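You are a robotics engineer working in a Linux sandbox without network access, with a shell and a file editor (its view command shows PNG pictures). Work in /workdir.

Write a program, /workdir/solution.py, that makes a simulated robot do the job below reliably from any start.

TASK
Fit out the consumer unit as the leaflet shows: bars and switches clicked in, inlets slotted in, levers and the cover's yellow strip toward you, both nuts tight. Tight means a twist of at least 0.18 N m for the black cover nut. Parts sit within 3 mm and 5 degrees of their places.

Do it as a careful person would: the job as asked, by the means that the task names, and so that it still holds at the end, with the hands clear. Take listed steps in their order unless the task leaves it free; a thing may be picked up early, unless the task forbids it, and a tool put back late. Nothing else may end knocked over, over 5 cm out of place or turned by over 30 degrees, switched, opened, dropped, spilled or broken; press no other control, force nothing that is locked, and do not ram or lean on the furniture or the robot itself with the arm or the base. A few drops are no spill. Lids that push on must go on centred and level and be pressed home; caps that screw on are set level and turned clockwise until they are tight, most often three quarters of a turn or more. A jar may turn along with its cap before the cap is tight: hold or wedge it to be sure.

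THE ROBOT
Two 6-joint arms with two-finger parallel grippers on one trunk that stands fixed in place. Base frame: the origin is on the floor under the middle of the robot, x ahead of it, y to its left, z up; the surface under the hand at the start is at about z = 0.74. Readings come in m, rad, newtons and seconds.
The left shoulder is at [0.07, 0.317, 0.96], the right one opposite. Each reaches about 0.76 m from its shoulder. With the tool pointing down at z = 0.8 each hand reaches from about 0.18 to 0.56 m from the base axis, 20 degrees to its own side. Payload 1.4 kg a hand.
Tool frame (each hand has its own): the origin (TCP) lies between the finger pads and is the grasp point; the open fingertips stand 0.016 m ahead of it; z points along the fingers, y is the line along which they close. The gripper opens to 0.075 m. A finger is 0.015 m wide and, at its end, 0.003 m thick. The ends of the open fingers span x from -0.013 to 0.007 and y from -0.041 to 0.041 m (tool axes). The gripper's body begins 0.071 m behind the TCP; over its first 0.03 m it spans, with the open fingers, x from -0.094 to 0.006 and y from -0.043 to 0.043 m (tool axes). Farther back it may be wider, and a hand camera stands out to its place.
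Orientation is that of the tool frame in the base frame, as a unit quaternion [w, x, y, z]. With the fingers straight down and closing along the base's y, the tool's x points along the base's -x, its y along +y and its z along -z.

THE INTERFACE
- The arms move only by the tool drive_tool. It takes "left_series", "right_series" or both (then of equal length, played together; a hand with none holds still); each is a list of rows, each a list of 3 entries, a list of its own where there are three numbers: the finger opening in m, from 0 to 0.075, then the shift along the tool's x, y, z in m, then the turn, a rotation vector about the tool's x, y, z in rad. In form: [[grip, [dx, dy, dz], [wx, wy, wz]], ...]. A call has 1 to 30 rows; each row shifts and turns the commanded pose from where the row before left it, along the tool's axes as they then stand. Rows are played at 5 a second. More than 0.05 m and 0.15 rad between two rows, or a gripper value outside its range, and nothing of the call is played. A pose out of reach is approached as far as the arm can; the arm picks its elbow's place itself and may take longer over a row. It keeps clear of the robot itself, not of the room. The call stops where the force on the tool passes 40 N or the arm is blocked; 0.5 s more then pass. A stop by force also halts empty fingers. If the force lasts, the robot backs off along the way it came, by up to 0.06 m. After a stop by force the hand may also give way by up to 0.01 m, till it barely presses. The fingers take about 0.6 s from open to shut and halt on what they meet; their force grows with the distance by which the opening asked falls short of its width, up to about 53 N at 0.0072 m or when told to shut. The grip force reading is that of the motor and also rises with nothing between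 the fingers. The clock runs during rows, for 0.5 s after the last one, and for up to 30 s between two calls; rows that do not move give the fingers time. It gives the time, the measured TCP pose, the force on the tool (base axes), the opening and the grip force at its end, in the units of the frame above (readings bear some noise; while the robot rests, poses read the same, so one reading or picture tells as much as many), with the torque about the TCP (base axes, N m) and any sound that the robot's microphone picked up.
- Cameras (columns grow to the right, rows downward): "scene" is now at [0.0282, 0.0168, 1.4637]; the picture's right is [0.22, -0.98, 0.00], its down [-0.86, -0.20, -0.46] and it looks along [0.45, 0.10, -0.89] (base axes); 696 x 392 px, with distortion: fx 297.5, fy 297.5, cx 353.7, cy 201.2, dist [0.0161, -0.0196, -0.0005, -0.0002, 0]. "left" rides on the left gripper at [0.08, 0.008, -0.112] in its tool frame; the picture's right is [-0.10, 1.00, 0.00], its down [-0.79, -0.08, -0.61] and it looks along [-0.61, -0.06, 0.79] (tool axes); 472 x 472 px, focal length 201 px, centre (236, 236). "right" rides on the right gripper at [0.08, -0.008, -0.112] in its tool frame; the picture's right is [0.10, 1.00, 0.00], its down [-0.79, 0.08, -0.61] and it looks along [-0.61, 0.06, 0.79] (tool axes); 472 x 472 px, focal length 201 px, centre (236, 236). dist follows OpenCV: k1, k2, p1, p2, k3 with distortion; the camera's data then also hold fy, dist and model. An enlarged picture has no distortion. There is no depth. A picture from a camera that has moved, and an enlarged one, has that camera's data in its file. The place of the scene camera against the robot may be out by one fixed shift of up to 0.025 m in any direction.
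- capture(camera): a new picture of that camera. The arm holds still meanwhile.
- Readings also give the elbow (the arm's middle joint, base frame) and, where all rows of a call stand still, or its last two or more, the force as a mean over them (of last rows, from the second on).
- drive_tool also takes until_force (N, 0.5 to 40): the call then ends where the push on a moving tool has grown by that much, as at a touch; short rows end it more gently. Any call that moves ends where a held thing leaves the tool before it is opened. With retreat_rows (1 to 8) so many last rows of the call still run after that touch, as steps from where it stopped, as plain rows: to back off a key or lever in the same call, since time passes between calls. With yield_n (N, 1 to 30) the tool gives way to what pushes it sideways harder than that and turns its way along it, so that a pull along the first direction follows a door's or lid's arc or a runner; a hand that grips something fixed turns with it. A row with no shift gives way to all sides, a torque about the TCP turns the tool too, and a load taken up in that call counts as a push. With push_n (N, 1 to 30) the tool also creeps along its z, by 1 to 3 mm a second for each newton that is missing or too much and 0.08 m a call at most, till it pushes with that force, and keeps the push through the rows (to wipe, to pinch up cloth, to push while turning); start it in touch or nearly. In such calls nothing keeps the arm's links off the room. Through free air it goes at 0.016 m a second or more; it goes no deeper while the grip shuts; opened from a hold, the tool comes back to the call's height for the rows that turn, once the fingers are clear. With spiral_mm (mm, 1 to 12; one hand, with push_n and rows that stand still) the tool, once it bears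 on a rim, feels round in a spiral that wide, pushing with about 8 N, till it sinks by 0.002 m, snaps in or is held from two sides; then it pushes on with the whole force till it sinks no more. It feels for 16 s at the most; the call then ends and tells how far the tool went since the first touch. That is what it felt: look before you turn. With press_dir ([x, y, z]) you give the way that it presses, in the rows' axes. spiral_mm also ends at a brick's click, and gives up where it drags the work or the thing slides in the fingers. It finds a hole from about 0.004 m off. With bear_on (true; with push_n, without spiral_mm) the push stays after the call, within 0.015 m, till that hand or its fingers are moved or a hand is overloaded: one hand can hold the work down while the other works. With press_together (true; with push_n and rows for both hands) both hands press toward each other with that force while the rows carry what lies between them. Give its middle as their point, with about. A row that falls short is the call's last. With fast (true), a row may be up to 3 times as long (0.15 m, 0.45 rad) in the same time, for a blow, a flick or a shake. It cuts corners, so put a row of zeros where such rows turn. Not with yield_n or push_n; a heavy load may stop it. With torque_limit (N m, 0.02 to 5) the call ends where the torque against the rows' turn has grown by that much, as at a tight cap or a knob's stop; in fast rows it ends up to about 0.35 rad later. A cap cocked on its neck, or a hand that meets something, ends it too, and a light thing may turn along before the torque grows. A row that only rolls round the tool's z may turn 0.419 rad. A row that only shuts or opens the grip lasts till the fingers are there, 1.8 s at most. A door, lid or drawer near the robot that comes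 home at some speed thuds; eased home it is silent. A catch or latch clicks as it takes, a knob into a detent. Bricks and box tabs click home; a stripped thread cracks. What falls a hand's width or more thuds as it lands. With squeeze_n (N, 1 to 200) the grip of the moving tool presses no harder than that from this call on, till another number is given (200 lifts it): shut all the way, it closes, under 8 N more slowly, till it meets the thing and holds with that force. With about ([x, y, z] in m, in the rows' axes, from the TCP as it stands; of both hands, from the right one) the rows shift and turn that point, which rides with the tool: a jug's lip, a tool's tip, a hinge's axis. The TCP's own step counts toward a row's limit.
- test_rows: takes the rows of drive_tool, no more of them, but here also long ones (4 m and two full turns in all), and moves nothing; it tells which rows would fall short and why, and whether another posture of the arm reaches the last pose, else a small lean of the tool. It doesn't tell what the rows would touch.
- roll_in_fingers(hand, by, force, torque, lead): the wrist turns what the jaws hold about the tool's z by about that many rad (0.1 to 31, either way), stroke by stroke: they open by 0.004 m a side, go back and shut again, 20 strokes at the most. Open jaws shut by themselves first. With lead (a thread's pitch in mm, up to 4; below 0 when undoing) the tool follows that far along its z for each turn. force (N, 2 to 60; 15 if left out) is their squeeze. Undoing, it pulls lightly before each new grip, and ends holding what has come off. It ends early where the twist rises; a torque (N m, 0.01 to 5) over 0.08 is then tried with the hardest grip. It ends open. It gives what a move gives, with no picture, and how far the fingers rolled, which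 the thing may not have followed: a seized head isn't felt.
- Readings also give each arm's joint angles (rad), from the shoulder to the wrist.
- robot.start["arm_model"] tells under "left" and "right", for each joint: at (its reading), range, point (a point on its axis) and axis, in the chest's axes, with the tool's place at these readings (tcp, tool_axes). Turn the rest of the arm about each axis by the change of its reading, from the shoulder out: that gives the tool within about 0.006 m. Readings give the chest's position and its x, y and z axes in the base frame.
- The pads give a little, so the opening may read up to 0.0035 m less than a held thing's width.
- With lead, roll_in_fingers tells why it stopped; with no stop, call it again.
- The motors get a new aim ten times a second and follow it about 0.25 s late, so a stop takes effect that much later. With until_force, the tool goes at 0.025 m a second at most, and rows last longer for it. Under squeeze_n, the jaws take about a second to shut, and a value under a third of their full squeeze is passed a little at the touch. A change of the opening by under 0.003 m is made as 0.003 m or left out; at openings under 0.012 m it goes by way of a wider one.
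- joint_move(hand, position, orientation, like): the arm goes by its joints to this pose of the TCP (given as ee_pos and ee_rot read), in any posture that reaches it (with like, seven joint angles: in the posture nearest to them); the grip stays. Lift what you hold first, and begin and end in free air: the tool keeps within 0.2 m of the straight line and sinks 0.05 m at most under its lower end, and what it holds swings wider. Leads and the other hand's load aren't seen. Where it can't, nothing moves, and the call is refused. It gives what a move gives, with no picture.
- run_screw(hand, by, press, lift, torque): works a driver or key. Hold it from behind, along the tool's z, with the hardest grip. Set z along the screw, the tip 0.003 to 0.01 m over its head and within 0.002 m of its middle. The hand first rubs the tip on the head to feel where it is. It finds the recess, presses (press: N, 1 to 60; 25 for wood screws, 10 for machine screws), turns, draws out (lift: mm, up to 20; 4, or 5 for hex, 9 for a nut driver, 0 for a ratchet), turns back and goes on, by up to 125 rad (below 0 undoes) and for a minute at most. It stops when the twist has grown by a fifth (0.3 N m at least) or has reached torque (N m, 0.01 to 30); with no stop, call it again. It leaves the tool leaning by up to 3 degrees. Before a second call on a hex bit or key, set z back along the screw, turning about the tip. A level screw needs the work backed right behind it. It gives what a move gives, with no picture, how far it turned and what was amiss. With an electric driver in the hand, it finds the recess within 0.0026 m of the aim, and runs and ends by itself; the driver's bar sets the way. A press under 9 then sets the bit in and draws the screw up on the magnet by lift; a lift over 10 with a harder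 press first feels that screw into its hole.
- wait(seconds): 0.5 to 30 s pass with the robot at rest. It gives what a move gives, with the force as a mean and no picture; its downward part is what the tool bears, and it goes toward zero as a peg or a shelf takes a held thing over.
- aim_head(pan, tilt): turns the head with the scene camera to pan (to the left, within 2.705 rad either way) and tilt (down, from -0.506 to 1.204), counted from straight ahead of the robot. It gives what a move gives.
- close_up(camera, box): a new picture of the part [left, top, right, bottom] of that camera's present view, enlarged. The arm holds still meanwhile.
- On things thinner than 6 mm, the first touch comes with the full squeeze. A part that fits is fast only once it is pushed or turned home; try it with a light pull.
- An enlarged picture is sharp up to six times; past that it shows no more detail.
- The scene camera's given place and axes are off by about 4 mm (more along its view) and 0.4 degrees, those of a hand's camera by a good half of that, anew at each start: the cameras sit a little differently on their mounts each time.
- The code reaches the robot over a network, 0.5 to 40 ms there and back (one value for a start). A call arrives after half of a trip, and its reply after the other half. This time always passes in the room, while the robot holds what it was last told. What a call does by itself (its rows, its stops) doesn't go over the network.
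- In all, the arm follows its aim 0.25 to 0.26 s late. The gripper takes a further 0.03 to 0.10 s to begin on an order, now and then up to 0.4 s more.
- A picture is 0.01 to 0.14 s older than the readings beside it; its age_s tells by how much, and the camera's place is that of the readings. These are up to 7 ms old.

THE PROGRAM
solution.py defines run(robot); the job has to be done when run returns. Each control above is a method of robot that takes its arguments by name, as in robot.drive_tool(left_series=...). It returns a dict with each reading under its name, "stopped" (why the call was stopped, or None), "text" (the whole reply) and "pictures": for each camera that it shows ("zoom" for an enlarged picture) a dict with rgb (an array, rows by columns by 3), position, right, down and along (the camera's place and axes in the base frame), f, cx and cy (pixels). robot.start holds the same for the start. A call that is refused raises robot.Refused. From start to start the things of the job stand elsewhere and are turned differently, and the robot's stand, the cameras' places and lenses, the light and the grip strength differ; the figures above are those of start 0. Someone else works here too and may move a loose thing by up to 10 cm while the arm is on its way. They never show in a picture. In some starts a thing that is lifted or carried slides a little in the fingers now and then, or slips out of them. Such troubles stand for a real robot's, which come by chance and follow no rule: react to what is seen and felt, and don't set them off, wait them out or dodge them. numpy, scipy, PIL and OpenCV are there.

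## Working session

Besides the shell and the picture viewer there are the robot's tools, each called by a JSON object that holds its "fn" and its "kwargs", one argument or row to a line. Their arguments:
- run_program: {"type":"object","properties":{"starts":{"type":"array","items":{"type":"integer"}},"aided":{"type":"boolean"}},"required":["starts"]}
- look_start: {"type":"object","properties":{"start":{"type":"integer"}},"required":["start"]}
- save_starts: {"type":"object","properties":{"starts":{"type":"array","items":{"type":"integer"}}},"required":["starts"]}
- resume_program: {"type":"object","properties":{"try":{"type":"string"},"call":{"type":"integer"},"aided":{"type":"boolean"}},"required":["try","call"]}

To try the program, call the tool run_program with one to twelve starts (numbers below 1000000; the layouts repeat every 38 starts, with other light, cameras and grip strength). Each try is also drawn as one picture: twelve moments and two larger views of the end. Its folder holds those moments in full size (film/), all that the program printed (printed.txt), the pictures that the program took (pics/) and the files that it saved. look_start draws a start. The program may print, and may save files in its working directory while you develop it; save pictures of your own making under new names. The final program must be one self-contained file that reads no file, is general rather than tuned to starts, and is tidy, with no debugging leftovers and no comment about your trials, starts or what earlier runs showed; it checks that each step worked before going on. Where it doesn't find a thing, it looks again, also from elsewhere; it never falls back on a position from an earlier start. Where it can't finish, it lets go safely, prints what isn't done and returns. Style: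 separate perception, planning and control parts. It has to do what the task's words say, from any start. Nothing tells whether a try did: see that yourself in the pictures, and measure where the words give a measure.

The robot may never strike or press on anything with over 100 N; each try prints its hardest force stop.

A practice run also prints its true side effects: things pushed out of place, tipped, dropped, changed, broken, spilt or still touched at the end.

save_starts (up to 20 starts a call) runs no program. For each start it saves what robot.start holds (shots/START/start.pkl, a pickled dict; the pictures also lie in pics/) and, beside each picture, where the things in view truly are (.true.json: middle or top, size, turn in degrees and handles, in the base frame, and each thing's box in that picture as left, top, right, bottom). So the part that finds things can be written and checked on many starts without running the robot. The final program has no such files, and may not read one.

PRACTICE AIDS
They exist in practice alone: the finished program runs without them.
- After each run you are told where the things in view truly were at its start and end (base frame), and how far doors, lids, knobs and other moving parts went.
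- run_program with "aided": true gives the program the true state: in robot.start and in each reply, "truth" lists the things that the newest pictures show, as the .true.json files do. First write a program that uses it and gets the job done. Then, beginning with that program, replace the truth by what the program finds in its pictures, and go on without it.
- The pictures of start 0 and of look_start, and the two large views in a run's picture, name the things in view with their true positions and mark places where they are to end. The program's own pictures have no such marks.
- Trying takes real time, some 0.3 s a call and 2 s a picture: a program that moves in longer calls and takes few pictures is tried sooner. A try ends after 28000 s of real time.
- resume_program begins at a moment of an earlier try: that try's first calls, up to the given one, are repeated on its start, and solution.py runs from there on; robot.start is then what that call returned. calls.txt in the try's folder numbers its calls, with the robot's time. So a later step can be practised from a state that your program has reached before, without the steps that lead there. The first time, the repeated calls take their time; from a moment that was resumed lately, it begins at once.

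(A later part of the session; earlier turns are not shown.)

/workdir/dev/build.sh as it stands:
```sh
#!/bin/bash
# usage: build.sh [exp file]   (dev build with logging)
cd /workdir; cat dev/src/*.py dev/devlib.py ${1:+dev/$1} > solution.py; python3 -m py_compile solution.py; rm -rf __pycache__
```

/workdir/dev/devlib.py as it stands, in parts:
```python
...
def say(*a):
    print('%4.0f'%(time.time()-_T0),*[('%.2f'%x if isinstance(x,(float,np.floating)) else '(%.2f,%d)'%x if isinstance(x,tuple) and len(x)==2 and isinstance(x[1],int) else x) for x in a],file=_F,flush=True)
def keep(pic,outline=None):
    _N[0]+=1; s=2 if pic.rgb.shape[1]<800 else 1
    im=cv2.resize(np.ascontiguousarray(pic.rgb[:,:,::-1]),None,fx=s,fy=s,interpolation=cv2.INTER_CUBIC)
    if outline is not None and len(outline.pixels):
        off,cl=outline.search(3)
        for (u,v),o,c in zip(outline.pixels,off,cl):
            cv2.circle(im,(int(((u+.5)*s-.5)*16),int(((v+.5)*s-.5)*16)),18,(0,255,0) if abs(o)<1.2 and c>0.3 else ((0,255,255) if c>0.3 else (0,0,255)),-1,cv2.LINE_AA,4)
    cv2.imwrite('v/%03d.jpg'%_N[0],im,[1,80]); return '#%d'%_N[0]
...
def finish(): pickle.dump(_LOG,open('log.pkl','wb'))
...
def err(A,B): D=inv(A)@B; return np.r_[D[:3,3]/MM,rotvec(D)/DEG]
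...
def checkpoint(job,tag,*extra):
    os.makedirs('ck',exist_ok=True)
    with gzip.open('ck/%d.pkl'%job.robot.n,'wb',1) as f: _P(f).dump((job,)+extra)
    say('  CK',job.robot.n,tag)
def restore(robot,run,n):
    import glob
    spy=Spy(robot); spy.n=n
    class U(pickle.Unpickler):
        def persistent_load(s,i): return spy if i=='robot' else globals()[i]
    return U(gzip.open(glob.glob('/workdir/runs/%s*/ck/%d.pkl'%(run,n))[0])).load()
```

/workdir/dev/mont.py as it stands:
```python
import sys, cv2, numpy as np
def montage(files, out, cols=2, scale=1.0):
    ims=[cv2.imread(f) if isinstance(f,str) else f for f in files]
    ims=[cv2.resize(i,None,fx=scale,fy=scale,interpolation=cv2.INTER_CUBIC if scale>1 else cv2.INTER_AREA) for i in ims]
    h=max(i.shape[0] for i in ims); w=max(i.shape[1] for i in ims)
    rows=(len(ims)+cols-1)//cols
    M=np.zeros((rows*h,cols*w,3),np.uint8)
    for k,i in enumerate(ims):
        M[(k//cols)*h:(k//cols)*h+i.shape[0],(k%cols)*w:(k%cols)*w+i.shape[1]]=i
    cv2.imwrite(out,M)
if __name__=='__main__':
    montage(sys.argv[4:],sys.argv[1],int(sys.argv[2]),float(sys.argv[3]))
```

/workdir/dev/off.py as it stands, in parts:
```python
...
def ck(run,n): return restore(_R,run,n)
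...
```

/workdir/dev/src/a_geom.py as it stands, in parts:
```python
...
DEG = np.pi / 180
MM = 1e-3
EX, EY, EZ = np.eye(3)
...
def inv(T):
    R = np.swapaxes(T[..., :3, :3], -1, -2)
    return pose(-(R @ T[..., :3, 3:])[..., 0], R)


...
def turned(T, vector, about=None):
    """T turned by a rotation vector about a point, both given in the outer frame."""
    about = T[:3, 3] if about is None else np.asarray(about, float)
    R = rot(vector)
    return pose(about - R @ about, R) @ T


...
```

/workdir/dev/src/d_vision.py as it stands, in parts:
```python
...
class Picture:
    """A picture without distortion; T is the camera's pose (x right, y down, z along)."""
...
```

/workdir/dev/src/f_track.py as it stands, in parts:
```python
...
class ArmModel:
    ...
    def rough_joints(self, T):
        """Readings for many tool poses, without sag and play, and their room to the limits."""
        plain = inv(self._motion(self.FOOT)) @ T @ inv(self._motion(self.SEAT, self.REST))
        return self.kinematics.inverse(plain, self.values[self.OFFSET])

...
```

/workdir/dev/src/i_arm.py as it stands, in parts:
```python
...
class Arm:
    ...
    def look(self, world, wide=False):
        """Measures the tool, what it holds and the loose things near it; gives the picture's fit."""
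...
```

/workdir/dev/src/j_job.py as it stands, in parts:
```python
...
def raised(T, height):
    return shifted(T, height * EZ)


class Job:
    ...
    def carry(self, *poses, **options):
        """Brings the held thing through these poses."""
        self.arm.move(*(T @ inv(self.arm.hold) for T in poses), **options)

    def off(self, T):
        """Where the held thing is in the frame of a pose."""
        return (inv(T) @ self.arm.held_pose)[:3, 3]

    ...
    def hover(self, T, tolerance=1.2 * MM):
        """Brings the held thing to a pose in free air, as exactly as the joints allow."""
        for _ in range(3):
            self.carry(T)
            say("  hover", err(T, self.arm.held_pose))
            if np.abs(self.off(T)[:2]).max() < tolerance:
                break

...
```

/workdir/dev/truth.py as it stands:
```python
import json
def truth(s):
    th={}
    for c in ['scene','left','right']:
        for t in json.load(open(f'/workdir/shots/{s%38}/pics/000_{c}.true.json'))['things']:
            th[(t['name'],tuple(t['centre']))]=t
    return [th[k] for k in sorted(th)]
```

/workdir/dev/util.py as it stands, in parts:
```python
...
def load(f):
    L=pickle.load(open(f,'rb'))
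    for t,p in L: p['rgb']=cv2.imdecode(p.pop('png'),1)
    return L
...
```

```bash
cd /workdir/dev; cat src/g_world.py src/h_plan.py
```

```text
class World:
    """What is known of the table and of the things on it."""

    def __init__(self, outline, bodies, trunk, kinds):
        self.bodies, self.trunk, self.kinds = bodies, trunk, kinds
        self.lost_at = []  # where the missing things were last known to be
        hull = ConvexHull(outline)
        self.table_edges = hull.equations

    def of_kind(self, kind):
        return [body for body in self.bodies if body.kind == kind]

    @property
    def unit(self):
        return self.of_kind("unit")[0]

    def loose(self, kind=None):
        return [body for body in self.bodies if not body.fixed and kind in (None, body.kind)]

    def others(self, body):
        return [other for other in self.bodies + [self.trunk] if other is not body]

    def missing(self, held=()):
        known = collections.Counter(body.kind for body in self.bodies + list(held))
        return list((collections.Counter(self.kinds) - known).elements())

    def lose(self, body):
        self.bodies = [other for other in self.bodies if other is not body]
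        self.lost_at.append(body.middle)

    def notice_gaps(self, picture):
        """Counts the loose things as lost in whose place the picture shows bare table."""
        for body in self.loose():
            corners = apply(body.T, body.shape.corners)
            if picture.holds(picture.project(corners)).mean() > 0.5:
                pixels, _ = picture.grid(corners, 200)
                scenery = Scenery(picture, [body])
                solid, _, shade = scenery.cast(pixels)
                top = (solid >= 0) & (shade[:, 0] > 0.95 * scenery.colour[solid, 0]) & (scenery.colour[solid] != BRASS).any(1)
                wood = (picture.classes_at(pixels[top]) == WOODEN).sum() / (top.sum() + 8)
                if wood > 0.25: say("  wood", body.kind, wood, picture.f)
                if wood > 0.4:
                    self.lose(body)

    def review(self, picture):
        """Counts the loose things as lost whose edges the picture does not show."""
        for body in self.loose():
            twin = Body(body.kind, body.T)
            support, count = Fit([picture], [twin], [sliding(twin, 2 * MM, 2 * DEG)], self.others(body), (4, 3)).support()
            if support < 0.5 and count > 25:
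                say("  review", body.kind, support, count)
                self.lose(body)

    def spots_in_view(self, picture, spots):
        pixels = picture.project(spots)
        return picture.holds(pixels, 0.08 * picture.size) & (Scenery(picture, self.others(None)).cast(pixels)[0] < 0)

    def hiding_places(self, scene):
        """Spots all over the table, weighted by how likely a thing lies there that the scene picture missed."""
        x, y = np.mgrid[0.14:0.8:0.02, -0.7:0.71:0.02].reshape(2, -1)
        spots = np.column_stack([x, y, np.full_like(x, TABLE_Z + 0.01)])
        spots = spots[(self.inside_table(spots + np.outer(x < 0.25, 0.05 * EX)) > 0) & (slack(spots[:, None], 0.0, self.bodies).min(1) > 0.008)]
        weights = 0.1 + ~self.spots_in_view(scene, spots) + 3 * (spots[:, 0] < 0.22) * (spots[:, 1] > -0.2)
        for place in self.lost_at:
            weights += 5 * np.exp(-(np.linalg.norm((spots - place)[:, :2], axis=1) / 0.1) ** 2)
        return spots, weights

    def inside_table(self, points):
        """How far points lie inside the table's edge."""
        return -(points[:, :2] @ self.table_edges[:, :2].T + self.table_edges[:, 2]).max(1)

    def way_out(self, body):
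        """The shift that brings a thing out from under the trunk."""
        points = apply(inv(self.trunk.T) @ body.T, body.shape.points) + (-6 * MM, 0, 0)
        front, side, _ = self.trunk.shape.high
        return (front - points[np.abs(points[:, 1]) < side + 0.012, 0]).max(initial=0) * np.array([1, 0, 0.1])

    def has_room(self, body, T):
        """Whether a thing could rest at T, on the table and clear of all others."""
        points = apply(T, body.shape.points[:300])
        overhang = 0.03 if body.kind == "cover" else -0.01
        return self.inside_table(points).min() > -overhang and not self.way_out(Body(body.kind, T)).any() and all(
            other.shape.distance(apply(inv(other.T), points), 0.01).min() > 8 * MM for other in self.others(body))


# ======================================================================================
# Planning: grasps, set-downs and ways
# ======================================================================================

PAD = np.array([-1, 0, 8]) * MM  # the point of the tool that is put on a pinch
OPEN, FINGER_GAP = 0.075, 6 * MM
TILTS = np.arange(0, 360, 5) * DEG


def mirrored(*points):
    return sorted({(sx * x, sy * y, z) for x, y, z in points for sx in SIDES for sy in SIDES})


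def pinches(kind):
    """Where a thing can be held: closing axis, width, points (mm), cost to carry and to mount it so."""
    never = np.inf
    if kind in SWITCHES:
        width, aside = (17.7, 2) if kind == "breaker" else (35.7, 7)
        return [(EY, 44.2, [(0, 0, 56)], 0, 0), (EY, 44.2, [(0, 0, 58.5)], 0.05, 0.05),
                (EY, 44.2, mirrored((aside, 0, 58)), 0.1, never), (EX, width, [(0, 0, 48)], 0.1, never),
                (EX, width, mirrored((0, 26, 32)), 0.4, never), (EZ, 44, mirrored((aside, 34, 22)), 0.5, never)]
    if kind in BARS:
        return [(EY, 13, [(0, 0, 12)], 0, 0), (EY, 13, [(0, 0, 14.5)], 0.1, 0.1),
                (EX, 60, mirrored((0, 3.5, 11)), 0.05, never), (EX, 60, mirrored((0, 4.5, 14)), 0.15, never),
                (EX, 60, mirrored((0, 6, 14)), 0.3, never), (EX, 60, [(0, 0, 16.5)], 0.3, 0.8),
                (EZ, 26, mirrored((0, 3.5, 13)), 0.2, never), (EZ, 26, mirrored((14, 6, 13)), 0.4, never)]
    if kind == "inlet":
        return [(EY, 14.8, [(0, 0, 22)], 0, 0), (EY, 14.8, [(0, 0, 29)], 0.1, 0.1),
                (EX, 44, [(0, 0, 24)], 0.2, never), (EX, 44, [(0, 0, 35), (0, 0, 37.5)], 0.4, 0.8),
                (EX, 44, mirrored((0, 2.5, 24), (0, 5, 26)), 0.3, never), (EZ, 36, mirrored((0, 2.5, 18)), 0.2, never)]
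    if kind == "nut":
        return [(EX, 24, [(0, 0, 21)], 0, 0), (EX, 24, mirrored((0, 0, 15), (0, 2, 20)), 0.3, never)]
    return [(EY, 52.8, [(0, 0, 43)], 0, 0), (EY, 52.8, [(0, 0, 45.5)], 0.2, 0.2),
            (EY, 52.8, mirrored((40, 0, 43)), 0.5, 0.5), (EY, 52.8, mirrored((80, 0, 43)), 1.2, never)]


class Grasps:
    """All grasps of one kind of thing, as arrays over (pinch and side, tilt)."""

    def __init__(self, kind):
        poses, rest = [], []
        for axis, width, points, carry, mount in pinches(kind):
            for point, side in itertools.product(points, SIDES):
                across = np.roll(axis, 1)
                R = rot(TILTS[:, None] * axis) @ np.column_stack([np.cross(side * axis, across), side * axis, across])
                poses.append(pose(np.array(point) * MM - R @ PAD, R))
                rest.append((width * MM, carry, mount))
        self.T = np.array(poses)
        self.width, carry, self.mount_cost = np.repeat(np.array(rest).T[..., None], len(TILTS), 2)
        centres = gripper_points(self.T, self.width + 2 * FINGER_GAP)
        slack = (SHAPES[kind].distance(centres, 0.04) - GRIPPER[:, 3]).min(-1)
        self.cost = np.where(slack > 1.4 * MM, carry, np.inf)


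grasps_of = functools.cache(Grasps)


def gripper_spheres():
    """Spheres that fill the shut gripper: centre, radius, and the side to which each opens."""
    rows = [(88, 0, -123, 17, 0)] + [(x, 0, -122, 9, 0) for x in (0, 20, 40, 60)]
    rows += [(-44, 0, z, 30, 0) for z in (-100, -130, -160)] + [(-83, 0, -98, 15, 0)]
    rows += [(x, y, -76, 12, 0) for x in (-82, -57, -31, -6) for y in (-33, -11, 11, 33)]
    for side in SIDES:
        rows += [(x, side * y, z, 2, side) for x, z in ((-92, -54), (4, -54), (-44, -65)) for y in (6, 18, 30)]
        for z in (14.6, 10, 5, -1, -8, -16, -25, -35, -48):
            back = np.interp(-z, (-16, 34, 48), (-5, -54, -78))
            radius = np.interp(-z, (-16, 10, 52), (1.3, 4, 13))
            count = int(np.ceil((6.5 - back) / (radius + 6))) + 1
            rows += [(x, side * radius, z, radius, side) for x in np.linspace(back + 1.4 * radius, 6.5 - radius, count)]
    return np.array(rows) * (MM, MM, MM, MM, 1)


GRIPPER = gripper_spheres()


def gripper_points(T, opening):
    local = GRIPPER[:, :3] + (np.asarray(opening)[..., None] / 2 * GRIPPER[:, 4])[..., None] * EY
    return local @ np.swapaxes(T[..., :3, :3], -1, -2) + T[..., None, :3, 3]


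def hand_points(kinematics, T, opening):
    centres = gripper_points(T, opening)
    centres[:, :5] += kinematics.camera_skew * GRIPPER[:5, :1] * T[:, None, :3, 1]
    return centres


def arm_spheres(model, q, opening):
    """Centres and radii, margins included, of spheres round gripper, wrist and forearm."""
    joints, axes, T = model.rough_chain(q)
    wrist = [joints[:, 4] + s * axes[:, 4] for s in (0, 0.035, 0.07)]
    forearm = [joints[:, 3] + s * (joints[:, 2] - joints[:, 3]) for s in (0, 0.2, 0.4)]
    centres = np.concatenate([hand_points(model.kinematics, T, opening), np.stack(wrist + forearm, 1)], 1)
    return centres, np.r_[GRIPPER[:, 3] + 0.03 * np.linalg.norm(GRIPPER[:, :3] - 2 * PAD, axis=1), [0.048] * 6]


def room_to_itself(kinematics, q, opening):
    """How far the hand keeps from trunk and upper arm as the robot reckons it, less a margin."""
    joints, _, T = kinematics.chain(q)
    centres = hand_points(kinematics, T, opening)
    upper, offsets = joints[:, 2:3] - joints[:, 1:2], centres - joints[:, 1:2]
    along = np.clip((offsets * upper).sum(2, keepdims=True) / kinematics.UPPER ** 2, -0.3, 1)
    to_arm = (np.linalg.norm(offsets - along * upper, axis=2) - GRIPPER[:, 3]).min(1) - 0.05
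    return np.minimum(to_arm, slack(centres, GRIPPER[:, 3], [Body("trunk", np.eye(4))], 0.04)[:, 0]) - 7 * MM


def slack(centres, radii, bodies, far=0.03):
    """For each set of spheres, its distance from each body, up to `far`."""
    result = np.full((len(centres), len(bodies)), far)
    points, radii = centres.reshape(-1, 3), np.broadcast_to(radii, centres.shape[:2]).ravel()
    (x, y, z), reach = np.ascontiguousarray(points.T), radii + far
    for k, body in enumerate(bodies):
        middle, half = body.middle, np.abs(body.T[:3, :3]) @ (body.shape.high - body.shape.middle)
        close = np.flatnonzero(np.abs(y - middle[1]) < half[1] + reach)
        close = close[(np.abs(x[close] - middle[0]) < half[0] + reach[close]) & (z[close] < middle[2] + half[2] + reach[close])]
        if len(close):
            distance = body.shape.distance(apply(inv(body.T), points[close]), reach[close]) - radii[close]
            np.minimum.at(result[:, k], close // centres.shape[1], distance)
    return result


def same_poses(kind, T):
    """The poses in which a thing looks and fits as in this one."""
    count = 24 if kind == "nut" else 2 if kind in BARS + ("inlet",) else 1
    return list(T @ pose(rotation=rot(np.arange(count)[:, None] * 2 * np.pi / count * EZ)))


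Move = collections.namedtuple("Move", "cost grasp hand width pick place target final blockers")


class Planner:
    """Finds the cheapest chain of grasps and set-downs that brings a thing to its place."""
    LIFT = 0.06
    LEAST_ROOM = 0.07
    BLOCKER_COST = 2.5

    def __init__(self, world, models):
        self.world, self.models = world, models
        self.shunned = []  # hands and tool poses that have failed

    def free_spots(self, body, away_from=(), count=6):
        """Roomy places on the table, well apart and within easy reach."""
        x, y = np.mgrid[0.22:0.62:0.015, -0.66:0.67:0.015].reshape(2, -1)
        spots = np.column_stack([x, y, np.full_like(x, TABLE_Z)])
        need = 0.1 if body.kind == "cover" else body.shape.radius
        room = slack(spots[:, None], 0.0, self.world.others(body), need + 0.08).min(1) - need
        room = np.minimum(room, 3 * (self.world.inside_table(spots) - need - 0.01))
        reach = np.array([np.linalg.norm(spots[:, :2] - m.kinematics.root[:2], axis=1) for m in self.models.values()])
        usable = (room > 8 * MM) & (reach.min(0) < 0.52)
        for other in away_from:
            usable &= np.linalg.norm(spots - other.middle, axis=1) > 0.15
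        strain = np.maximum(np.abs(reach - 0.38) - 0.06, 0)
        chosen = []
        for cost in itertools.islice(itertools.cycle((strain[0], strain[1], strain.sum(0))), count):
            worth = np.where(usable, room - cost - 0.05 * np.linalg.norm(spots - body.middle, axis=1), -np.inf)
            if worth.max() > -np.inf:
                chosen.append(spots[worth.argmax()])
                usable &= np.linalg.norm(spots - chosen[-1], axis=1) > 0.07
        return chosen

    def _stations(self, body, away_from=()):
        """Poses in which the thing could be set down on the way: as it rests now, or upright."""
        up = np.round(body.T[2, :3])
        ups = [EZ] if up[2] > 0 else [EZ, up] if up[2] == 0 and body.kind != "nut" else [EZ, FALLEN_UPS["nut"][1]]
        return [resting(body.kind, up, x, y, yaw) for x, y, _ in self.free_spots(body, away_from)
                for up in ups for yaw in np.arange(0, 360, 20) * DEG]

    def _reach_costs(self, grasps, poses):
        """Costs over (pose, hand, pinch, tilt) as far as the arms' reach and the table decide them."""
        costs = np.full((len(poses), len(HANDS)) + grasps.cost.shape, np.inf, np.float32)
        heights = poses[:, 2].round(4)
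        for height in np.unique(heights, axis=0):
            rows = np.flatnonzero((heights == height).all(1))
            T = poses[rows[0]] @ grasps.T
            level = (np.abs(T[..., 2, 1]) < 0.15) & (T[..., 2, 2] < -0.2) & np.isfinite(grasps.cost)
            low = gripper_points(T[level], grasps.width[level])[..., 2] - GRIPPER[:, 3] + 0.04 * (GRIPPER[:, 2] - 0.016)
            pinch, tilt = np.argwhere(level)[low.min(1) > TABLE_Z + MM].T
            tools = poses[rows, None] @ grasps.T[pinch, tilt]
            for h, hand in enumerate(HANDS):
                (q, room), (_, above) = (self.models[hand].rough_joints(shifted(tools, z * EZ)) for z in (0, self.LIFT))
                room = np.minimum(np.minimum(room, above), 1.25 - np.abs(q[..., 4]))
                cost = grasps.cost[pinch, tilt] / 2 + 0.3 * (1 + tools[..., 2, 2]) + 0.5 * np.exp(-np.abs(room) / 0.12)
                costs[rows[:, None], h, pinch, tilt] = np.where(room > self.LEAST_ROOM, cost, np.inf)
        return costs

    def _slack(self, hand, tools, widths, bodies):
        """The room between the arm and each body; the last is the trunk, which overhangs the table."""
        model, opening = self.models[hand], widths + 2 * FINGER_GAP
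        q, above = (model.rough_joints(shifted(tools, z * EZ))[0] for z in (0, self.LIFT))
        gaps = slack(*arm_spheres(model, q, opening), bodies, 0.012)
        for joints in (q, (q + above) / 2, above) * int(tools[:, 0, 3].min() < 0.38):
            gaps[:, -1] = np.minimum(gaps[:, -1], room_to_itself(model.kinematics, joints, opening))
        return gaps

    def _add_clutter(self, costs, grasps, T, bodies, prices):
        """Adds to one pose's costs what it takes to pass close by bodies or to move them away."""
        for h, hand in enumerate(HANDS):
            open_ = np.isfinite(costs[h])
            if open_.any():
                gaps = self._slack(hand, T @ grasps.T[open_], grasps.width[open_], bodies)
                costs[h][open_] += np.where(gaps < MM, prices, 0).sum(1) + 0.4 * np.exp(-np.abs(gaps).min(1) / (3 * MM))

    def first_move(self, body, place=None, keep=(), grasp=None):
        """The first move toward a place in the unit, or, without one, out of the way of those to keep."""
        grasps, others = grasps_of(body.kind), self.world.others(body)
        starts = same_poses(body.kind, body.T) if body.kind == "nut" else [body.T]
        goals = [] if place is None else same_poses(body.kind, place)
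        stations = self._stations(body, keep)
        poses = np.array(starts + stations + goals)
        role = np.repeat(["start", "station", "goal"], [len(starts), len(stations), len(goals)])
        costs = self._reach_costs(grasps, poses)
        upright = -grasps.T[..., 2, 2]
        costs[role == "goal"] += grasps.mount_cost + (60 if body.kind == "nut" else 6) * (1 - upright)
        for hand, tool in self.shunned:
            for node in np.flatnonzero(np.linalg.norm(poses[:, :3, 3] - tool[:3, 3], axis=1) < 0.09):
                tools = poses[node] @ grasps.T
                alike = np.einsum("ij,...ij", tool[:3, :3], tools[..., :3, :3]) > 2.9
                costs[node, HANDS.index(hand)] += 0.6 * alike * (np.linalg.norm(tools[..., :3, 3] - tool[:3, 3], axis=-1) < 0.02)
        if grasp:
            costs[role == "start"] = np.inf
            costs[(0,) + grasp] = 0
        checked = np.zeros(len(poses), bool)
        while True:
            cost, chain, (h, pinch, tilt) = self._cheapest(costs, role, "goal" if goals else "station")
            if not np.isfinite(cost):
                return None
            if checked[chain].all():
                break
            for node in set(chain) - set(np.flatnonzero(checked)):
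                movable = [not (b.fixed or b in keep or b.kind == "cover" or role[node] == "station") for b in others]
                self._add_clutter(costs[node], grasps, poses[node], others, np.where(movable, self.BLOCKER_COST, np.inf))
                if role[node] == "station" and not self.world.has_room(body, poses[node]):
                    costs[node] = np.inf
                checked[node] = True
        pick, width = poses[chain[0]] @ grasps.T[pinch, tilt], grasps.width[pinch, tilt]
        final = role[chain[1]] == "goal"
        lean = 0 if final else min(self.LEANS, key=lambda k: costs[chain[1], h, pinch].take(tilt + k, mode="wrap") + self.LEANS[k])
        tool = poses[chain[1]] @ grasps.T[pinch].take(tilt + lean, 0, mode="wrap")
        gaps = self._slack(HANDS[h], np.array([pick, tool]), np.full(2, width), others).min(0)
        return Move(cost, (h, pinch, tilt), HANDS[h], width, pick, tool, poses[chain[1]], final, [b for b, g in zip(others, gaps) if g < MM])

    # A thing may be let go leaning by so many steps of tilt, at this cost; it then settles by itself.
    LEANS = {0: 0, 1: 0.15, -1: 0.15, 2: 0.5, -2: 0.5}

    def _cheapest(self, costs, role, aim):
        """The cost of the best chain, the poses along it, and its first grasp."""
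        arrive = costs.copy()
        for lean, price in self.LEANS.items():
            np.minimum(arrive, np.roll(costs, -lean, -1) + price, arrive, where=(role == "station")[:, None, None, None])
        leave, arrive = costs.reshape(len(costs), -1), arrive.reshape(len(costs), -1)
        ends = np.where(role == aim, 0, np.inf).astype(np.float32)
        to_go = ends
        for _ in range(4):
            holding = arrive + np.where(role == "start", np.inf, to_go)[:, None]
            options = 1 + leave + holding.min(0)
            to_go = np.minimum(ends, options.min(1))
        chain = [np.where(role == "start", to_go, np.inf).argmin()]
        while role[chain[-1]] != aim and np.isfinite(to_go[chain[-1]]):
            chain.append(holding[:, options[chain[-1]].argmin()].argmin())
        return to_go[chain[0]], chain, np.unravel_index(options[chain[0]].argmin(), costs.shape[1:])


class Router:
    """Finds a way through free air for one arm and what it holds."""
    MARGIN = 0.025

    def __init__(self, world, model, opening, load):
        self.bodies, self.model, self.opening = world.others(None), model, opening
        self.load = load  # points on the held thing, in the tool's frame
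        self.low, self.high = model.kinematics.low + 0.04, model.kinematics.high - 0.04
        self.low[1:3] = -0.6, -1.22

    def _spheres(self, q):
        centres, radii = arm_spheres(self.model, q, np.full(len(q), self.opening))
        T = self.model.rough_chain(q)[2]
        load = self.load @ np.swapaxes(T[:, :3, :3], 1, 2) + T[:, None, :3, 3]
        return np.concatenate([centres, load], 1), np.r_[radii, np.zeros(len(self.load))]

    def _lifted(self, q, height):
        """A posture above this one with nothing lower than the height, leaning outward if need be."""
        centres, radii = self._spheres(q[None])
        rise = max(TABLE_Z + height - (centres[0, :, 2] - radii).min(), 0)
        T = shifted(self.model.rough_chain(q)[2], rise * EZ)
        out = np.array([np.cos(q[0]), np.sin(q[0]), 0])
        options = [shifted(turned(T, lean * np.cross(out, EZ)), -0.04 * lean * out) for lean in np.arange(0, 1, 0.04)]
        joints, room = self.model.rough_joints(np.array(options))
        return np.clip(joints[np.minimum(room, 0.06).argmax()], self.low, self.high)

    def _judge(self, corners):
        """The way through these corners, rounded off, and by how much it lacks room."""
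        way = np.vstack([np.linspace(a, b, 3 + int(np.abs(b - a) @ (14, 14, 12, 7, 6, 4)), endpoint=False)
                         for a, b in zip(corners, corners[1:])] + [corners[-1]])
        way[1:-1] = (way[:-2] + 4 * way[1:-1] + way[2:]) / 6
        centres, radii = self._spheres(way)
        room = np.minimum(slack(centres, radii, self.bodies, self.MARGIN).min(1), (centres[..., 2] - radii).min(1) - TABLE_Z)
        own = room_to_itself(self.model.kinematics, way, np.full(len(way), self.opening))
        need = self.MARGIN
        for end in (0, -1):
            away = np.linalg.norm(centres - centres[end], axis=2).min(1)
            need = np.minimum(need, room[end] - 3 * MM + 0.3 * np.maximum(away - 0.03, 0))
        return way, np.maximum(need - room, 0).sum() + np.maximum(min(own[0], own[-1], 0) - own, 0).sum()

    def way(self, start, goal):
        """Joint angles from start to goal, or None."""
        random, best, least = np.random.default_rng(0), None, np.inf
        for trial in range(250):
            if trial < 3:
                corners = np.array([start] + [self._lifted(q, 0.115 + 0.04 * trial) for q in (start, goal)] + [goal])
                corners = np.insert(corners, 2, corners[1:3].mean(0), 0)
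            else:
                corners = best.copy()
                k = random.integers(1, 4)
                corners[k] = np.clip(corners[k] + random.normal(0, random.choice((0.05, 0.15, 0.4)), 6), self.low, self.high)
            way, lack = self._judge(corners)
            if lack < 2 * MM:
                return way
            if lack < least:
                best, least = corners, lack
        return None

    def viewpoints(self, mount, points, count=240):
        """Postures all over the work space, high enough for an arm that is badly known, and which points each has in view."""
        q = np.random.default_rng(0).uniform((-1.1, -0.3, -0.9, -0.3, -0.9, -1.9), (1.1, 1.1, 1, 1.45, 0.9, 1.9), (25 * count, 6))
        T = self.model.rough_chain(q)[2]
        q = q[(T[:, 2, 2] < -0.6) & (np.abs(T[:, 2, 3] - 0.93) < 0.05)][:count]
        centres, radii = self._spheres(q)
        q = q[((centres[..., 2] - radii).min(1) > TABLE_Z + 0.125) & (slack(centres, radii, self.bodies, 0.07).min(1) > 0.06)]
        cameras = self.model.rough_chain(q)[2] @ mount
        x, y, z = np.moveaxis((points - cameras[:, None, :3, 3]) @ cameras[:, :3, :3], 2, 0)
        return q, (np.abs(x) < 0.8 * z) & (y > -z) & (y < 0.1 * z) & (z < 0.42)
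```

```bash
cd /workdir/dev; cat src/f_track.py; cat exp8.py exp11.py ed.py off.py mv.sh; ls ../runs | tail -8; du -sh ../runs; df -h /workdir | tail -1
```

```text
# ======================================================================================
# Perception: where a hand truly is
# ======================================================================================


class ArmModel:
    """Learns from the hand's camera how the true tool pose differs from the motors' readings.

    A Kalman filter holds six values each for: the place of the arm's foot, the joints' offsets,
    their sag, their play, the play taken up by weight, the tool's seat, and a rest that is
    only valid near the present posture.
    """
    FOOT, OFFSET, SAG, PLAY, DROOP, SEAT, REST = (slice(k, k + 6) for k in range(0, 42, 6))
    USUAL = 1e-3 * np.ravel([[0, 0, 0, 0, -10, 0], [0] * 6, [0, 0.6, -0.5, 8, 6, 1], [-2.8, -0.7, 0, -0.4, -0.8, -0.8],
                             [0, 0, 0, 1.5, 2, 1.3], [0] * 6, [0] * 6])
    SPREAD = 1e-3 * np.ravel([[25, 25, 6, 5, 12, 8], [15, 15, 15, 55, 50, 40], [0, 1, 1.5, 4, 5, 3], [0.7] * 6,
                              [0, 0, 0, 1.5, 1.5, 2], [1.5, 1.5, 1.5, 5, 5, 5], [0.8, 0.8, 0.7, 2.5, 2.5, 2.5]])
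    HALF_PLAY = 0.003

    def __init__(self, kinematics):
        self.kinematics = kinematics
        self.values, self.covariance = self.USUAL.copy(), np.diag(self.SPREAD ** 2)

    def _motion(self, *parts):
        twist = sum(self.values[part] for part in parts)
        return pose(twist[:3], rot(twist[3:]))

    def _joint_errors(self, q, play):
        """The matrix that turns the filter's values into errors of the joint angles."""
        load = self.kinematics.weight_torques(q)
        factors = (0, 1, load, play, np.tanh(load / 0.08), 0, 0)
        return np.hstack([np.eye(6) * factor for factor in factors])

    def tool(self, q, play=0.0):
        true = q + self._joint_errors(q, play) @ self.values
        return self._motion(self.FOOT) @ self.kinematics.forward(true) @ self._motion(self.SEAT, self.REST)

    def rough_chain(self, q):
        """Joints' points and axes and the tool's pose for many readings, without sag and play."""
        points, axes, T = self.kinematics.chain(q + self.values[self.OFFSET])
        foot = self._motion(self.FOOT)
        return apply(foot, points), axes, foot @ T @ self._motion(self.SEAT, self.REST)

    def rough_joints(self, T):
        """Readings for many tool poses, without sag and play, and their room to the limits."""
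        plain = inv(self._motion(self.FOOT)) @ T @ inv(self._motion(self.SEAT, self.REST))
        return self.kinematics.inverse(plain, self.values[self.OFFSET])

    def joints(self, T, play=0.0):
        q, _ = self.rough_joints(T)
        return q + self.values[self.OFFSET] - self._joint_errors(q, play) @ self.values

    def moved(self, change):
        """Forgets the local rest as the joints move away."""
        keep = np.ones(42)
        keep[self.REST] = np.exp(-0.15 - np.linalg.norm(change) / 0.7)
        self.values *= keep
        self.covariance = self.covariance * np.outer(keep, keep) + np.diag((1 - keep ** 2) * self.SPREAD ** 2)

    def _effect(self, q, play):
        T = self.kinematics.forward(q)
        H = self.kinematics.jacobian(q + self.values[self.OFFSET]) @ self._joint_errors(q, play)
        H[:, self.SEAT] = H[:, self.REST] = np.kron(np.eye(2), self.tool(q, play)[:3, :3])
        H[:, self.FOOT] = np.eye(6)
        H[:3, 3:6] = np.cross(np.eye(3), T[:3, 3]).T
        return H

    def _widened(self, slip):
        """The covariance, if the arm is taken to have slipped so many times beyond what is usual."""
        return self.covariance + np.diag(slip * np.r_[[0] * 36, [0.005] * 3, [0.012] * 3]) ** 2

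    def doubt(self, q, play=0.0, slip=0):
        """A root of the covariance of the tool's shift and turn."""
        H = self._effect(q, play)
        return np.linalg.cholesky(H @ self._widened(slip) @ H.T)

    def learn(self, q, play, T, left, slip=0):
        """Takes in that the tool was seen at T; `left` is the covariance left, in units of the doubt."""
        self.covariance = self._widened(slip)
        root = self.doubt(q, play)
        gain = np.linalg.solve(root, self._effect(q, play) @ self.covariance).T
        for _ in range(3):
            now = self.tool(q, play)
            self.values += gain @ np.linalg.solve(root, np.r_[T[:3, 3] - now[:3, 3], rotvec(T @ inv(now))])
        self.covariance += gain @ (left - np.eye(6)) @ gain.T


def align_roughly(picture, freedom, world, carried):
    """Moves a badly known camera until the picture shows wood where the table is bare."""
    grid = np.mgrid[4:picture.size[0]:14, 4:picture.size[1]:14].reshape(2, -1).T.astype(float)
    scenery = Scenery(picture, carried + world.bodies)
    solid, depth, _ = scenery.cast(grid)
    on_things = scenery.body[solid] >= len(carried)
    things = apply(picture.T, picture.rays(grid[on_things]) * depth[on_things, None])
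    wood = picture.on_level(grid[solid < 0], TABLE_Z)
    wood = wood[world.inside_table(wood) > 0][::2]
    random = np.random.default_rng(0)
    mean, covariance = np.zeros(6), np.eye(6)
    for _ in range(6):
        amounts = random.multivariate_normal(mean, covariance, 1000)
        twists = amounts @ freedom.basis.T
        moved = (np.vstack([things, wood]) - freedom.pivot - twists[:, None, :3]) @ rot(twists[:, 3:]) + freedom.pivot
        wooden = picture.classes_at(picture.project(moved)) == WOODEN
        score = wooden[:, len(things):].sum(1) - wooden[:, :len(things)].sum(1) - 0.3 * (amounts ** 2).sum(1)
        best = amounts[np.argsort(-score)[:50]]
        mean, covariance = best.mean(0), np.cov(best.T)
    freedom.move(best[0])

def run(robot):
  job=Job(Spy(robot))
  try:
    job.begin()
    for k in (range(19) if 'start27' not in os.getcwd() else [16,17]): job.bring(job.steps[k])
    checkpoint(job,'end')
  except Exception: say(traceback.format_exc())
  finish()

def run(robot):
  job,step,move=restore(robot,'019_start27',86); arm=job.arm; R=job.robot
  try:
    seat=move.target
    job.hover(raised(seat,step.mouth+5*MM),0.8*MM); job.look(); say('seen',err(seat,arm.held_pose))
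    job.carry(raised(seat,step.mouth-5*MM),speed=0.1,touching=True); say('mouth',err(seat,arm.held_pose),arm.force)
    job.look(); say('seen',err(seat,arm.held_pose))
    job.wiggle(raised(seat,step.mouth-7*MM),2*MM); say('wig',err(seat,arm.held_pose),arm.force)
    job.look(); say('seen',err(seat,arm.held_pose))
    job.carry(raised(seat,step.mouth-12*MM),speed=0.1,touching=True); say('low',err(seat,arm.held_pose),arm.force)
    job.look(); say('seen',err(seat,arm.held_pose))
    checkpoint(job,'on',step,move)
    for k in range(3):
        rep=R.roll_in_fingers(hand=arm.hand,by=4,force=15,torque=0.3,lead=1.5); arm.note(rep); say(rep['clock'],err(seat,arm.held_pose),arm.opening/MM,arm.q*100)
        p=R.close_up(camera='scene',box=[220,110,320,190])['pictures']['zoom']; keep(Picture(p,None)); job.look(); say('seen',err(seat,arm.held_pose))
  except Exception: say(traceback.format_exc())
  finish()
import glob
def F(k): return glob.glob('/workdir/dev/src/%s_*.py'%k)[0]
def sub(k,a,b,c=1):
    f=F(k); s=open(f).read(); assert a in s,(f,a); open(f,'w').write(s.replace(a,b,c))
def span(k,a,b,new):
    """replace from a up to (not including) b; b None = end of file"""
    f=F(k); s=open(f).read(); i=s.index(a); j=len(s) if b is None else s.index(b,i+1); open(f,'w').write(s[:i]+new+s[j:])
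# offline: load all sources + restore checkpoints
import os,sys,glob
os.environ['OMP_NUM_THREADS']=os.environ['OPENBLAS_NUM_THREADS']='1'
os.makedirs('/tmp/off',exist_ok=True); os.chdir('/tmp/off')
exec(compile(''.join(open(f).read() for f in sorted(glob.glob('/workdir/dev/src/*.py'))+['/workdir/dev/devlib.py']),'/workdir/solution.py','exec'))
class _R: start={}; Refused=Exception
def ck(run,n): return restore(_R,run,n)
def logs(run): return pickle.load(open(glob.glob('/workdir/runs/%s*/log.pkl'%run)[0],'rb'))
_F=sys.stdout
#!/bin/bash
# mv.sh RUNGLOB cols scale n...
d=$(ls -d /workdir/runs/$1* | head -1); c=$2; s=$3; shift 3; f=""; for n in "$@"; do f="$f $d/v/$(printf %03d $n).jpg"; done
python3 /workdir/dev/mont.py /tmp/m.png $c $s $f
016_start39
017_start22
018_start0
018_start22
019_start22
019_start27
020_start22
021_start27
879M	../runs
/dev/vda        252G  3.1G   79G   4% /
```

```bash
cd /workdir/dev; cat far.py | head -30; python3 - <<'E'
import json
d=json.load(open('/workdir/shots/7/pics/000_scene.true.json'))
print(type(d)); 
x=d if isinstance(d,list) else d.get('things',d)
print(json.dumps(x)[:900])
E
cat > /tmp/a.py <<'E'
exec(open('/workdir/dev/off.py').read())
job,step,move=ck('019_start27',86); arm=job.arm
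print(arm.hand, arm.q/DEG, move.target[:3,3]/MM, err(np.eye(4),arm.hold), arm.kinematics.low/DEG, arm.kinematics.high/DEG)
for a in range(-180,181,20):
    T=turned(move.target@inv(arm.hold), a*DEG*EZ, move.target[:3,3]); q,room=arm.model.rough_joints(T); print(a,q/DEG,'%.2f'%room)
E
python3 /tmp/a.py
```

```text
from truth import truth
import numpy as np
for s in range(38):
    o=[]
    for t in truth(s):
        c=np.array(t['centre']); d=min(np.hypot(c[0]-.06,c[1]-y) for y in (.317,-.317))
        if d>0.56: o.append((round(d,2),t['name'].split()[-2][:4]+t['name'].split()[-1][:2],'(%.2f %.2f z%.0f)'%(c[0],c[1],(c[2]-.74)*1e3)))
    print(s,' '.join('%.2f %s%s'%x for x in sorted(o,reverse=True)))
<class 'dict'>
[{"name": "cable inlet", "centre": [0.37, 0.173, 0.758], "size": [0.044, 0.014, 0.036], "yaw": -17.0, "tilt": 0, "foot_top_z": [0.74, 0.776], "box": [272, 218, 286, 241]}, {"name": "cable inlet", "centre": [0.387, -0.015, 0.758], "size": [0.044, 0.014, 0.036], "yaw": 37.0, "tilt": 0, "foot_top_z": [0.74, 0.776], "box": [353, 220, 363, 232]}, {"name": "cable inlet", "centre": [0.447, -0.209, 0.758], "size": [0.044, 0.014, 0.036], "yaw": 34.0, "tilt": 0, "foot_top_z": [0.74, 0.776], "box": [439, 190, 447, 209]}, {"name": "cable inlet", "centre": [0.357, -0.144, 0.758], "size": [0.044, 0.014, 0.036], "yaw": -119.0, "tilt": 0, "foot_top_z": [0.74, 0.776], "box": [413, 225, 426, 241]}, {"name": "white front cover", "centre": [0.612, -0.332, 0.763], "size": [0.31, 0.19, 0.046], "yaw": 18.0, "tilt": 0, "foot_top_z": [0.74, 0.786], "box": [444, 153, 526, 206]}, {"name": "red main switch", "centr
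left [-18.0  30.7   0.5  50.8   3.5 -41.7] [436.2 145.8 802.5] [   0.3    0.1   25.8  -22.9 -172.4    1.1] [-173.0  -88.0  -88.0  -88.0  -88.0 -118.0] [148.0 118.0  85.0  88.0  88.0 118.0]
-180 [-23.3  28.8  13.0  49.1  -5.4 133.3] -0.27
-160 [-24.1  29.8  11.5  47.8  -6.5 112.5] 0.10
-140 [-24.4  30.9   9.7  46.5  -6.8  92.0] 0.45
-120 [-24.2  32.1   7.8  45.2  -6.4  72.1] 0.74
-100 [-23.7  33.2   6.0  44.1  -5.4  52.6] 0.72
-80 [-22.8  34.1   4.5  43.4  -3.9  33.5] 0.71
-60 [-21.6  34.7   3.6  43.0  -2.1  14.7] 0.70
-40 [-20.4  34.9   3.3  43.0  -0.1  -4.0] 0.70
-20 [-19.2  34.7   3.6  43.4   1.7 -22.7] 0.70
0 [-18.1  34.1   4.6  44.2   3.3 -41.6] 0.71
20 [-17.3  33.1   6.1  45.2   4.5 -60.8] 0.72
40 [-16.8  32.0   7.9  46.5   5.1 -80.4] 0.66
60 [ -16.8   30.8    9.9   47.8    5.0 -100.5] 0.31
80 [ -17.3   29.7   11.6   49.1    4.1 -121.0] -0.05
100 [ -18.1   28.8   13.1   50.1    2.6 -141.9] -0.42
120 [ -19.4   28.2   14.0   50.6    0.6 -163.0] -0.79
140 [-20.8  28.0  14.3  50.6  -1.6 175.7] -1.01
160 [-22.1  28.2  14.0  50.1  -3.7 154.4] -0.64
180 [-23.3  28.8  13.0  49.1  -5.4 133.3] -0.27
```

```bash
cd /workdir/dev; cat > exp11.py <<'E'

def tru(job,tag):
    rep=job.robot.close_up(camera=job.arm.hand,box=[170,110,290,230])
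    say(tag,keep(Picture(rep['pictures']['zoom'],None)),[(t['name'],t['centre'],t['yaw'],t['tilt']) for t in rep.get('truth',[]) if 'nut' in t['name']])
def run(robot):
  job,step,move=restore(robot,'019_start27',86); arm=job.arm; R=job.robot
  try:
    seat=move.target
    at=lambda a,h: raised(turned(seat,a*DEG*EZ),step.mouth+h*MM)
    job.carry(at(30,12),at(60,12)); job.look()
    job.hover(at(60,5),0.8*MM); job.look(); say('seen',err(seat,arm.held_pose)); tru(job,'hov')
    job.carry(at(60,-3),speed=0.1,touching=True); say('mouth',err(seat,arm.held_pose),arm.force)
    job.look(); say('seen',err(seat,arm.held_pose)); tru(job,'on')
    checkpoint(job,'on',step,move)
    for a in (40,10,-40,-90,-140):
        job.carry(at(a,-4),speed=0.5,touching=True); say('turn',a,err(seat,arm.held_pose),arm.force,np.array(arm.reply['left_ft_torque'])*100)
        job.look(); say('seen',err(seat,arm.held_pose)); tru(job,a)
    checkpoint(job,'turned',step,move)
    job.carry(at(-140,6),speed=0.1,touching=True); say('pull',err(seat,arm.held_pose),arm.force); tru(job,'pull')
  except Exception: say(traceback.format_exc())
  finish()
E
./build.sh exp11.py
```

```text
(no output)
```

{"fn": "resume_program", "kwargs": {
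  "try": "019_start27",
  "call": 86,
  "aided": true
}}

```text
start 27: the program ran to its end; ended at 190 s after 26 calls; force stops 0; side effects: cu knob1 is still touched; picture: runs/022_start27/film.png
truly, at the start (base frame, m): cable inlet middle [0.279, 0.171, 0.758], turned -99.0 degrees; cable inlet middle [0.299, 0.029, 0.758], turned -140.0 degrees; cable inlet middle [0.24, -0.049, 0.758], turned 92.0 degrees; cable inlet middle [0.346, -0.038, 0.758], turned -100.0 degrees; white front cover middle [0.483, -0.379, 0.763], turned 157.0 degrees; red main switch middle [0.314, 0.531, 0.758], turned 93.0 degrees; blue earth leakage switch middle [0.534, 0.55, 0.758], turned 167.0 degrees; narrow circuit breaker middle [0.482, 0.283, 0.776], turned -85.0 degrees; narrow circuit breaker middle [0.377, 0.463, 0.776], turned -94.0 degrees; narrow circuit breaker middle [0.336, 0.389, 0.776], turned -82.0 degrees; blue earth leakage switch middle [0.489, 0.393, 0.758], turned 31.0 degrees; narrow circuit breaker middle [0.275, 0.256, 0.776], turned -52.0 degrees; narrow circuit breaker middle [0.38, 0.281, 0.776], turned -100.0 degrees; narrow circuit breaker middle [0.379, 0.231, 0.776], turned -85.0 degrees; green earth bar middle [0.208, 0.093, 0.746], turned 95.0 degrees; blue neutral bar middle [0.193, 0.442, 0.746], turned -117.0 degrees
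truly, at the end (base frame, m): cable inlet middle [0.279, 0.171, 0.758], turned -99.0 degrees; cable inlet middle [0.299, 0.029, 0.758], turned -140.0 degrees; cable inlet middle [0.24, -0.049, 0.758], turned 92.0 degrees; cable inlet middle [0.346, -0.038, 0.758], turned -100.0 degrees; white front cover middle [0.45, 0.028, 0.786], turned -82.0 degrees; blue earth leakage switch middle [0.534, 0.55, 0.758], turned 167.0 degrees; narrow circuit breaker middle [0.482, 0.283, 0.776], turned -85.0 degrees; narrow circuit breaker middle [0.377, 0.463, 0.776], turned -94.0 degrees; narrow circuit breaker middle [0.336, 0.389, 0.776], turned -82.0 degrees; blue earth leakage switch middle [0.489, 0.393, 0.758], turned 31.0 degrees; narrow circuit breaker middle [0.275, 0.256, 0.776], turned -52.0 degrees; narrow circuit breaker middle [0.38, 0.281, 0.776], turned -100.0 degrees; narrow circuit breaker middle [0.379, 0.231, 0.776], turned -85.0 degrees; green earth bar middle [0.208, 0.093, 0.746], turned 95.0 degrees; blue neutral bar middle [0.283, 0.099, 0.746], turned -175.0 degrees; black cover nut middle [0.189, 0.351, 0.753], turned 70.0 degrees
```

```bash
cd /workdir; cut -c1-220 runs/022*/log.txt
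```

```text
   9   refit 0.58 [ 0.3 -0.1 -0.5  0.4  0.9 -0.1]
   9   look #1 l (0.85,976)  corr [ 0.0 -0.2 -0.0] 0.1 held (0.56,134)
  11   hover [ 0.2 -0.4  0.9 -0.1 -0.1  0.1]
  11   refit 0.59 [ 0.6 -0.2 -1.1  0.5  1.7  0.0]
  11   look #2 l (0.82,884)  corr [-0.1 -0.8  0.8] 0.1 held (0.56,136)
  11 seen [ 0.4 -0.2 11.6 -0.6  1.7 60.1]
  12 hov #3 [('black cover nut', [0.189, 0.351, 0.753], 70.0, 0)]
  14 mouth [-0.6 -1.0  3.9 -0.2  0.3 60.1] [-0.7 -0.6  1.4]
  14   refit 0.60 [-0.1  0.1  0.6 -0.4 -1.8  0.2]
  14   look #4 l (0.80,792)  corr [-0.6 -0.2 -0.1] 0.1 held (0.58,137)
  14 seen [-1.4 -0.9  4.4  0.5 -1.4 60.3]
  15 on #5 [('black cover nut', [0.189, 0.351, 0.753], 70.0, 0)]
  15   CK 95 on
  18 turn 40 [-1.4 -0.4  1.3  0.2  0.2 40.1] [-1.1  0.2  0.3] [3.0 1.0 1.0]
  19   refit 0.60 [-0.4  0.2  0.3  0.3  0.3  0.0]
  19   look #6 l (0.83,806)  corr [-0.0 -0.3 -0.1] 0.1 held (0.58,140)
  19 seen [-2.0 -0.7  1.5  0.4  0.7 40.1]
  19 40 #7 [('black cover nut', [0.189, 0.351, 0.753], 70.0, 0)]
  23 turn 10 [-1.3  0.0  0.5  0.0  0.5 10.5] [-2.3  2.0  1.8] [2.0 4.0 4.0]
  24   refit 0.60 [ 0.2 -0.1 -0.3  0.1  0.3  0.2]
  24   look #8 l (0.83,745)  corr [-0.5 -0.7  0.1] 0.1 held (0.60,140)
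  24 seen [-1.9 -0.3  0.2  0.1  0.8 10.6]
  25 10 #9 [('black cover nut', [0.189, 0.351, 0.753], 70.0, 0)]
  30 turn -40 [ -0.8  -0.3   0.7  -0.0   0.1 -39.9] [-2.3  0.5 -0.4] [8.0 3.0 0.0]
  31   look #10 l (0.83,871)  corr [-0.5  0.2  0.4] 0.1 held (0.62,139)
  31 seen [ -1.1   0.1   1.2  -0.4  -0.2 -39.8]
  31 -40 #11 [('black cover nut', [0.189, 0.351, 0.753], 70.0, 0)]
  36 turn -90 [ -0.1   0.3   1.8   0.1   0.0 -89.8] [ 4.0 -1.5 -0.3] [ 3.0 -2.0  7.0]
  37   refit 0.61 [ 0.4 -0.3 -0.4 -0.5 -0.3 -0.1]
  37   look #12 l (0.87,1059)  corr [-0.7 -0.4  0.1] 0.2 held (0.59,120)
  37 seen [ -1.1   0.2   1.5  -0.3   0.3 -90.0]
  38 -90 #13 [('black cover nut', [0.189, 0.351, 0.753], 70.0, 0)]
  43 turn -140 [  -0.7   -0.2    1.9   -0.2   -0.0 -139.8] [ 1.1  0.3 -1.4] [-5.0 -4.0  3.0]
  43   look #14 l (0.79,1189)  corr [-0.1 -0.7 -0.0] 0.2 held (0.65,132)
  43 seen [  -0.8   -0.4    2.6   -0.5    0.4 -139.9]
  44 -140 #15 [('black cover nut', [0.189, 0.351, 0.753], 70.0, 0)]
  44   CK 110 turned
  45 pull [  -0.5   -0.3   10.3   -0.1    0.1 -140.0] [ 0.6 -0.4 -2.2]
  46 pull #16 [('black cover nut', [0.189, 0.351, 0.753], 70.0, 0)]
```

```bash
cd /workdir; dev/mv.sh 022 3 0.45 3 5 9 13 15 16; python3 -c "
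import cv2; print(cv2.imread('/tmp/m.png').shape)"
```

```text
(850, 1275, 3)
```

View /tmp/m.png

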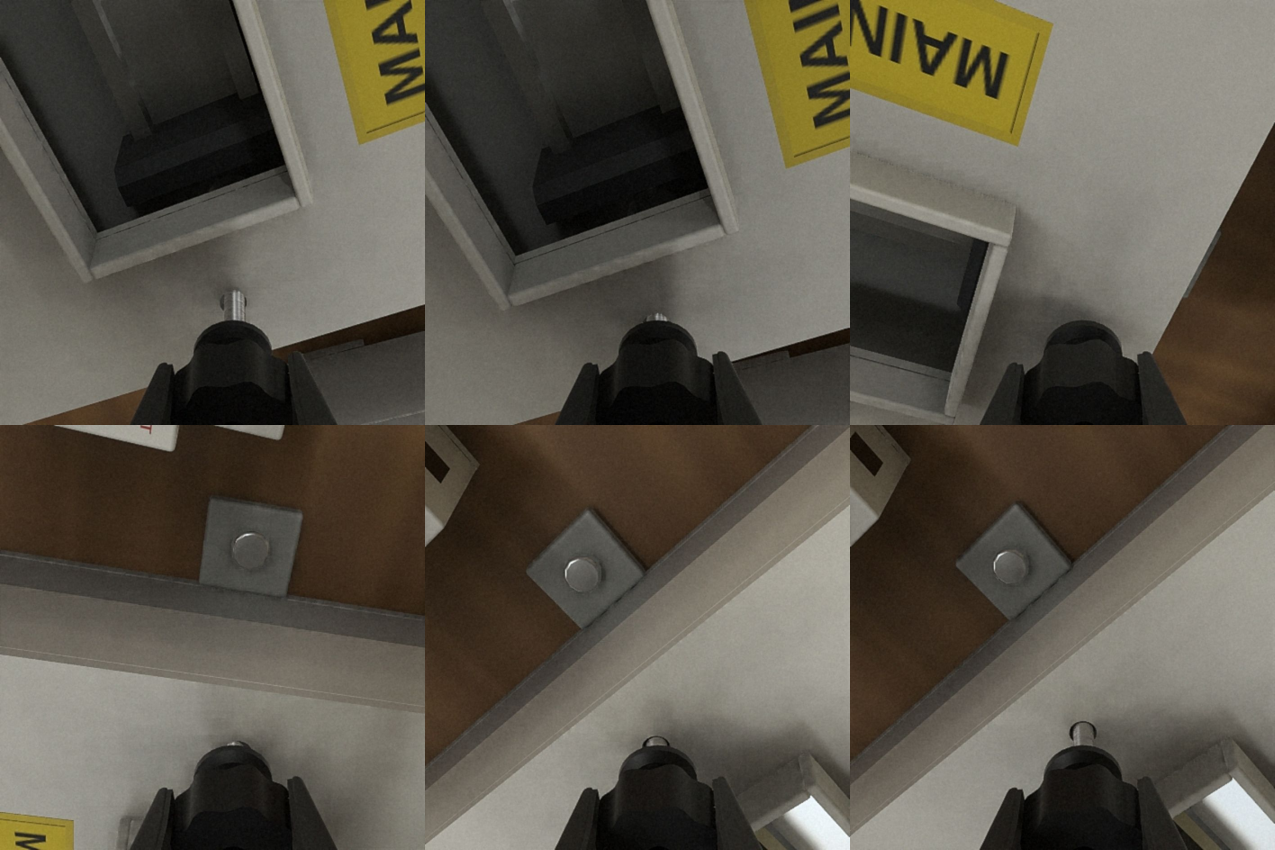

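```bash
cd /workdir/dev; cat > exp11.py <<'E'

def tru(job,tag):
    rep=job.robot.close_up(camera=job.arm.hand,box=[170,150,290,270])
    say(tag,keep(Picture(rep['pictures']['zoom'],None)))
def run(robot):
  job,step,move=restore(robot,'022_start27',95); arm=job.arm; R=job.robot
  try:
    seat=move.target
    at=lambda a,h: raised(turned(seat,a*DEG*EZ),h*MM)
    def tell(*a): say(*a,err(seat,arm.held_pose),arm.force,np.array(arm.reply['left_ft_torque'])*100)
    for h in (0,-4,-8,-12):
        job.carry(at(60,h),speed=0.1,touching=True); tell('down',h)
        if job.off(seat)[2]>(h+4)*MM: break
    job.look(); tell('seen'); tru(job,'on')
    checkpoint(job,'on',step,move)
    for a in (30,-20,-80,-140):
        job.carry(at(a,h),speed=0.5,touching=True); tell('turn',a)
        job.look(); tell('seen'); tru(job,a)
    checkpoint(job,'turned',step,move)
    job.carry(at(-140,job.off(seat)[2]/MM+6),speed=0.1,touching=True); tell('pull'); tru(job,'pull')
  except Exception: say(traceback.format_exc())
  finish()
E
./build.sh exp11.py
```

```text
(no output)
```

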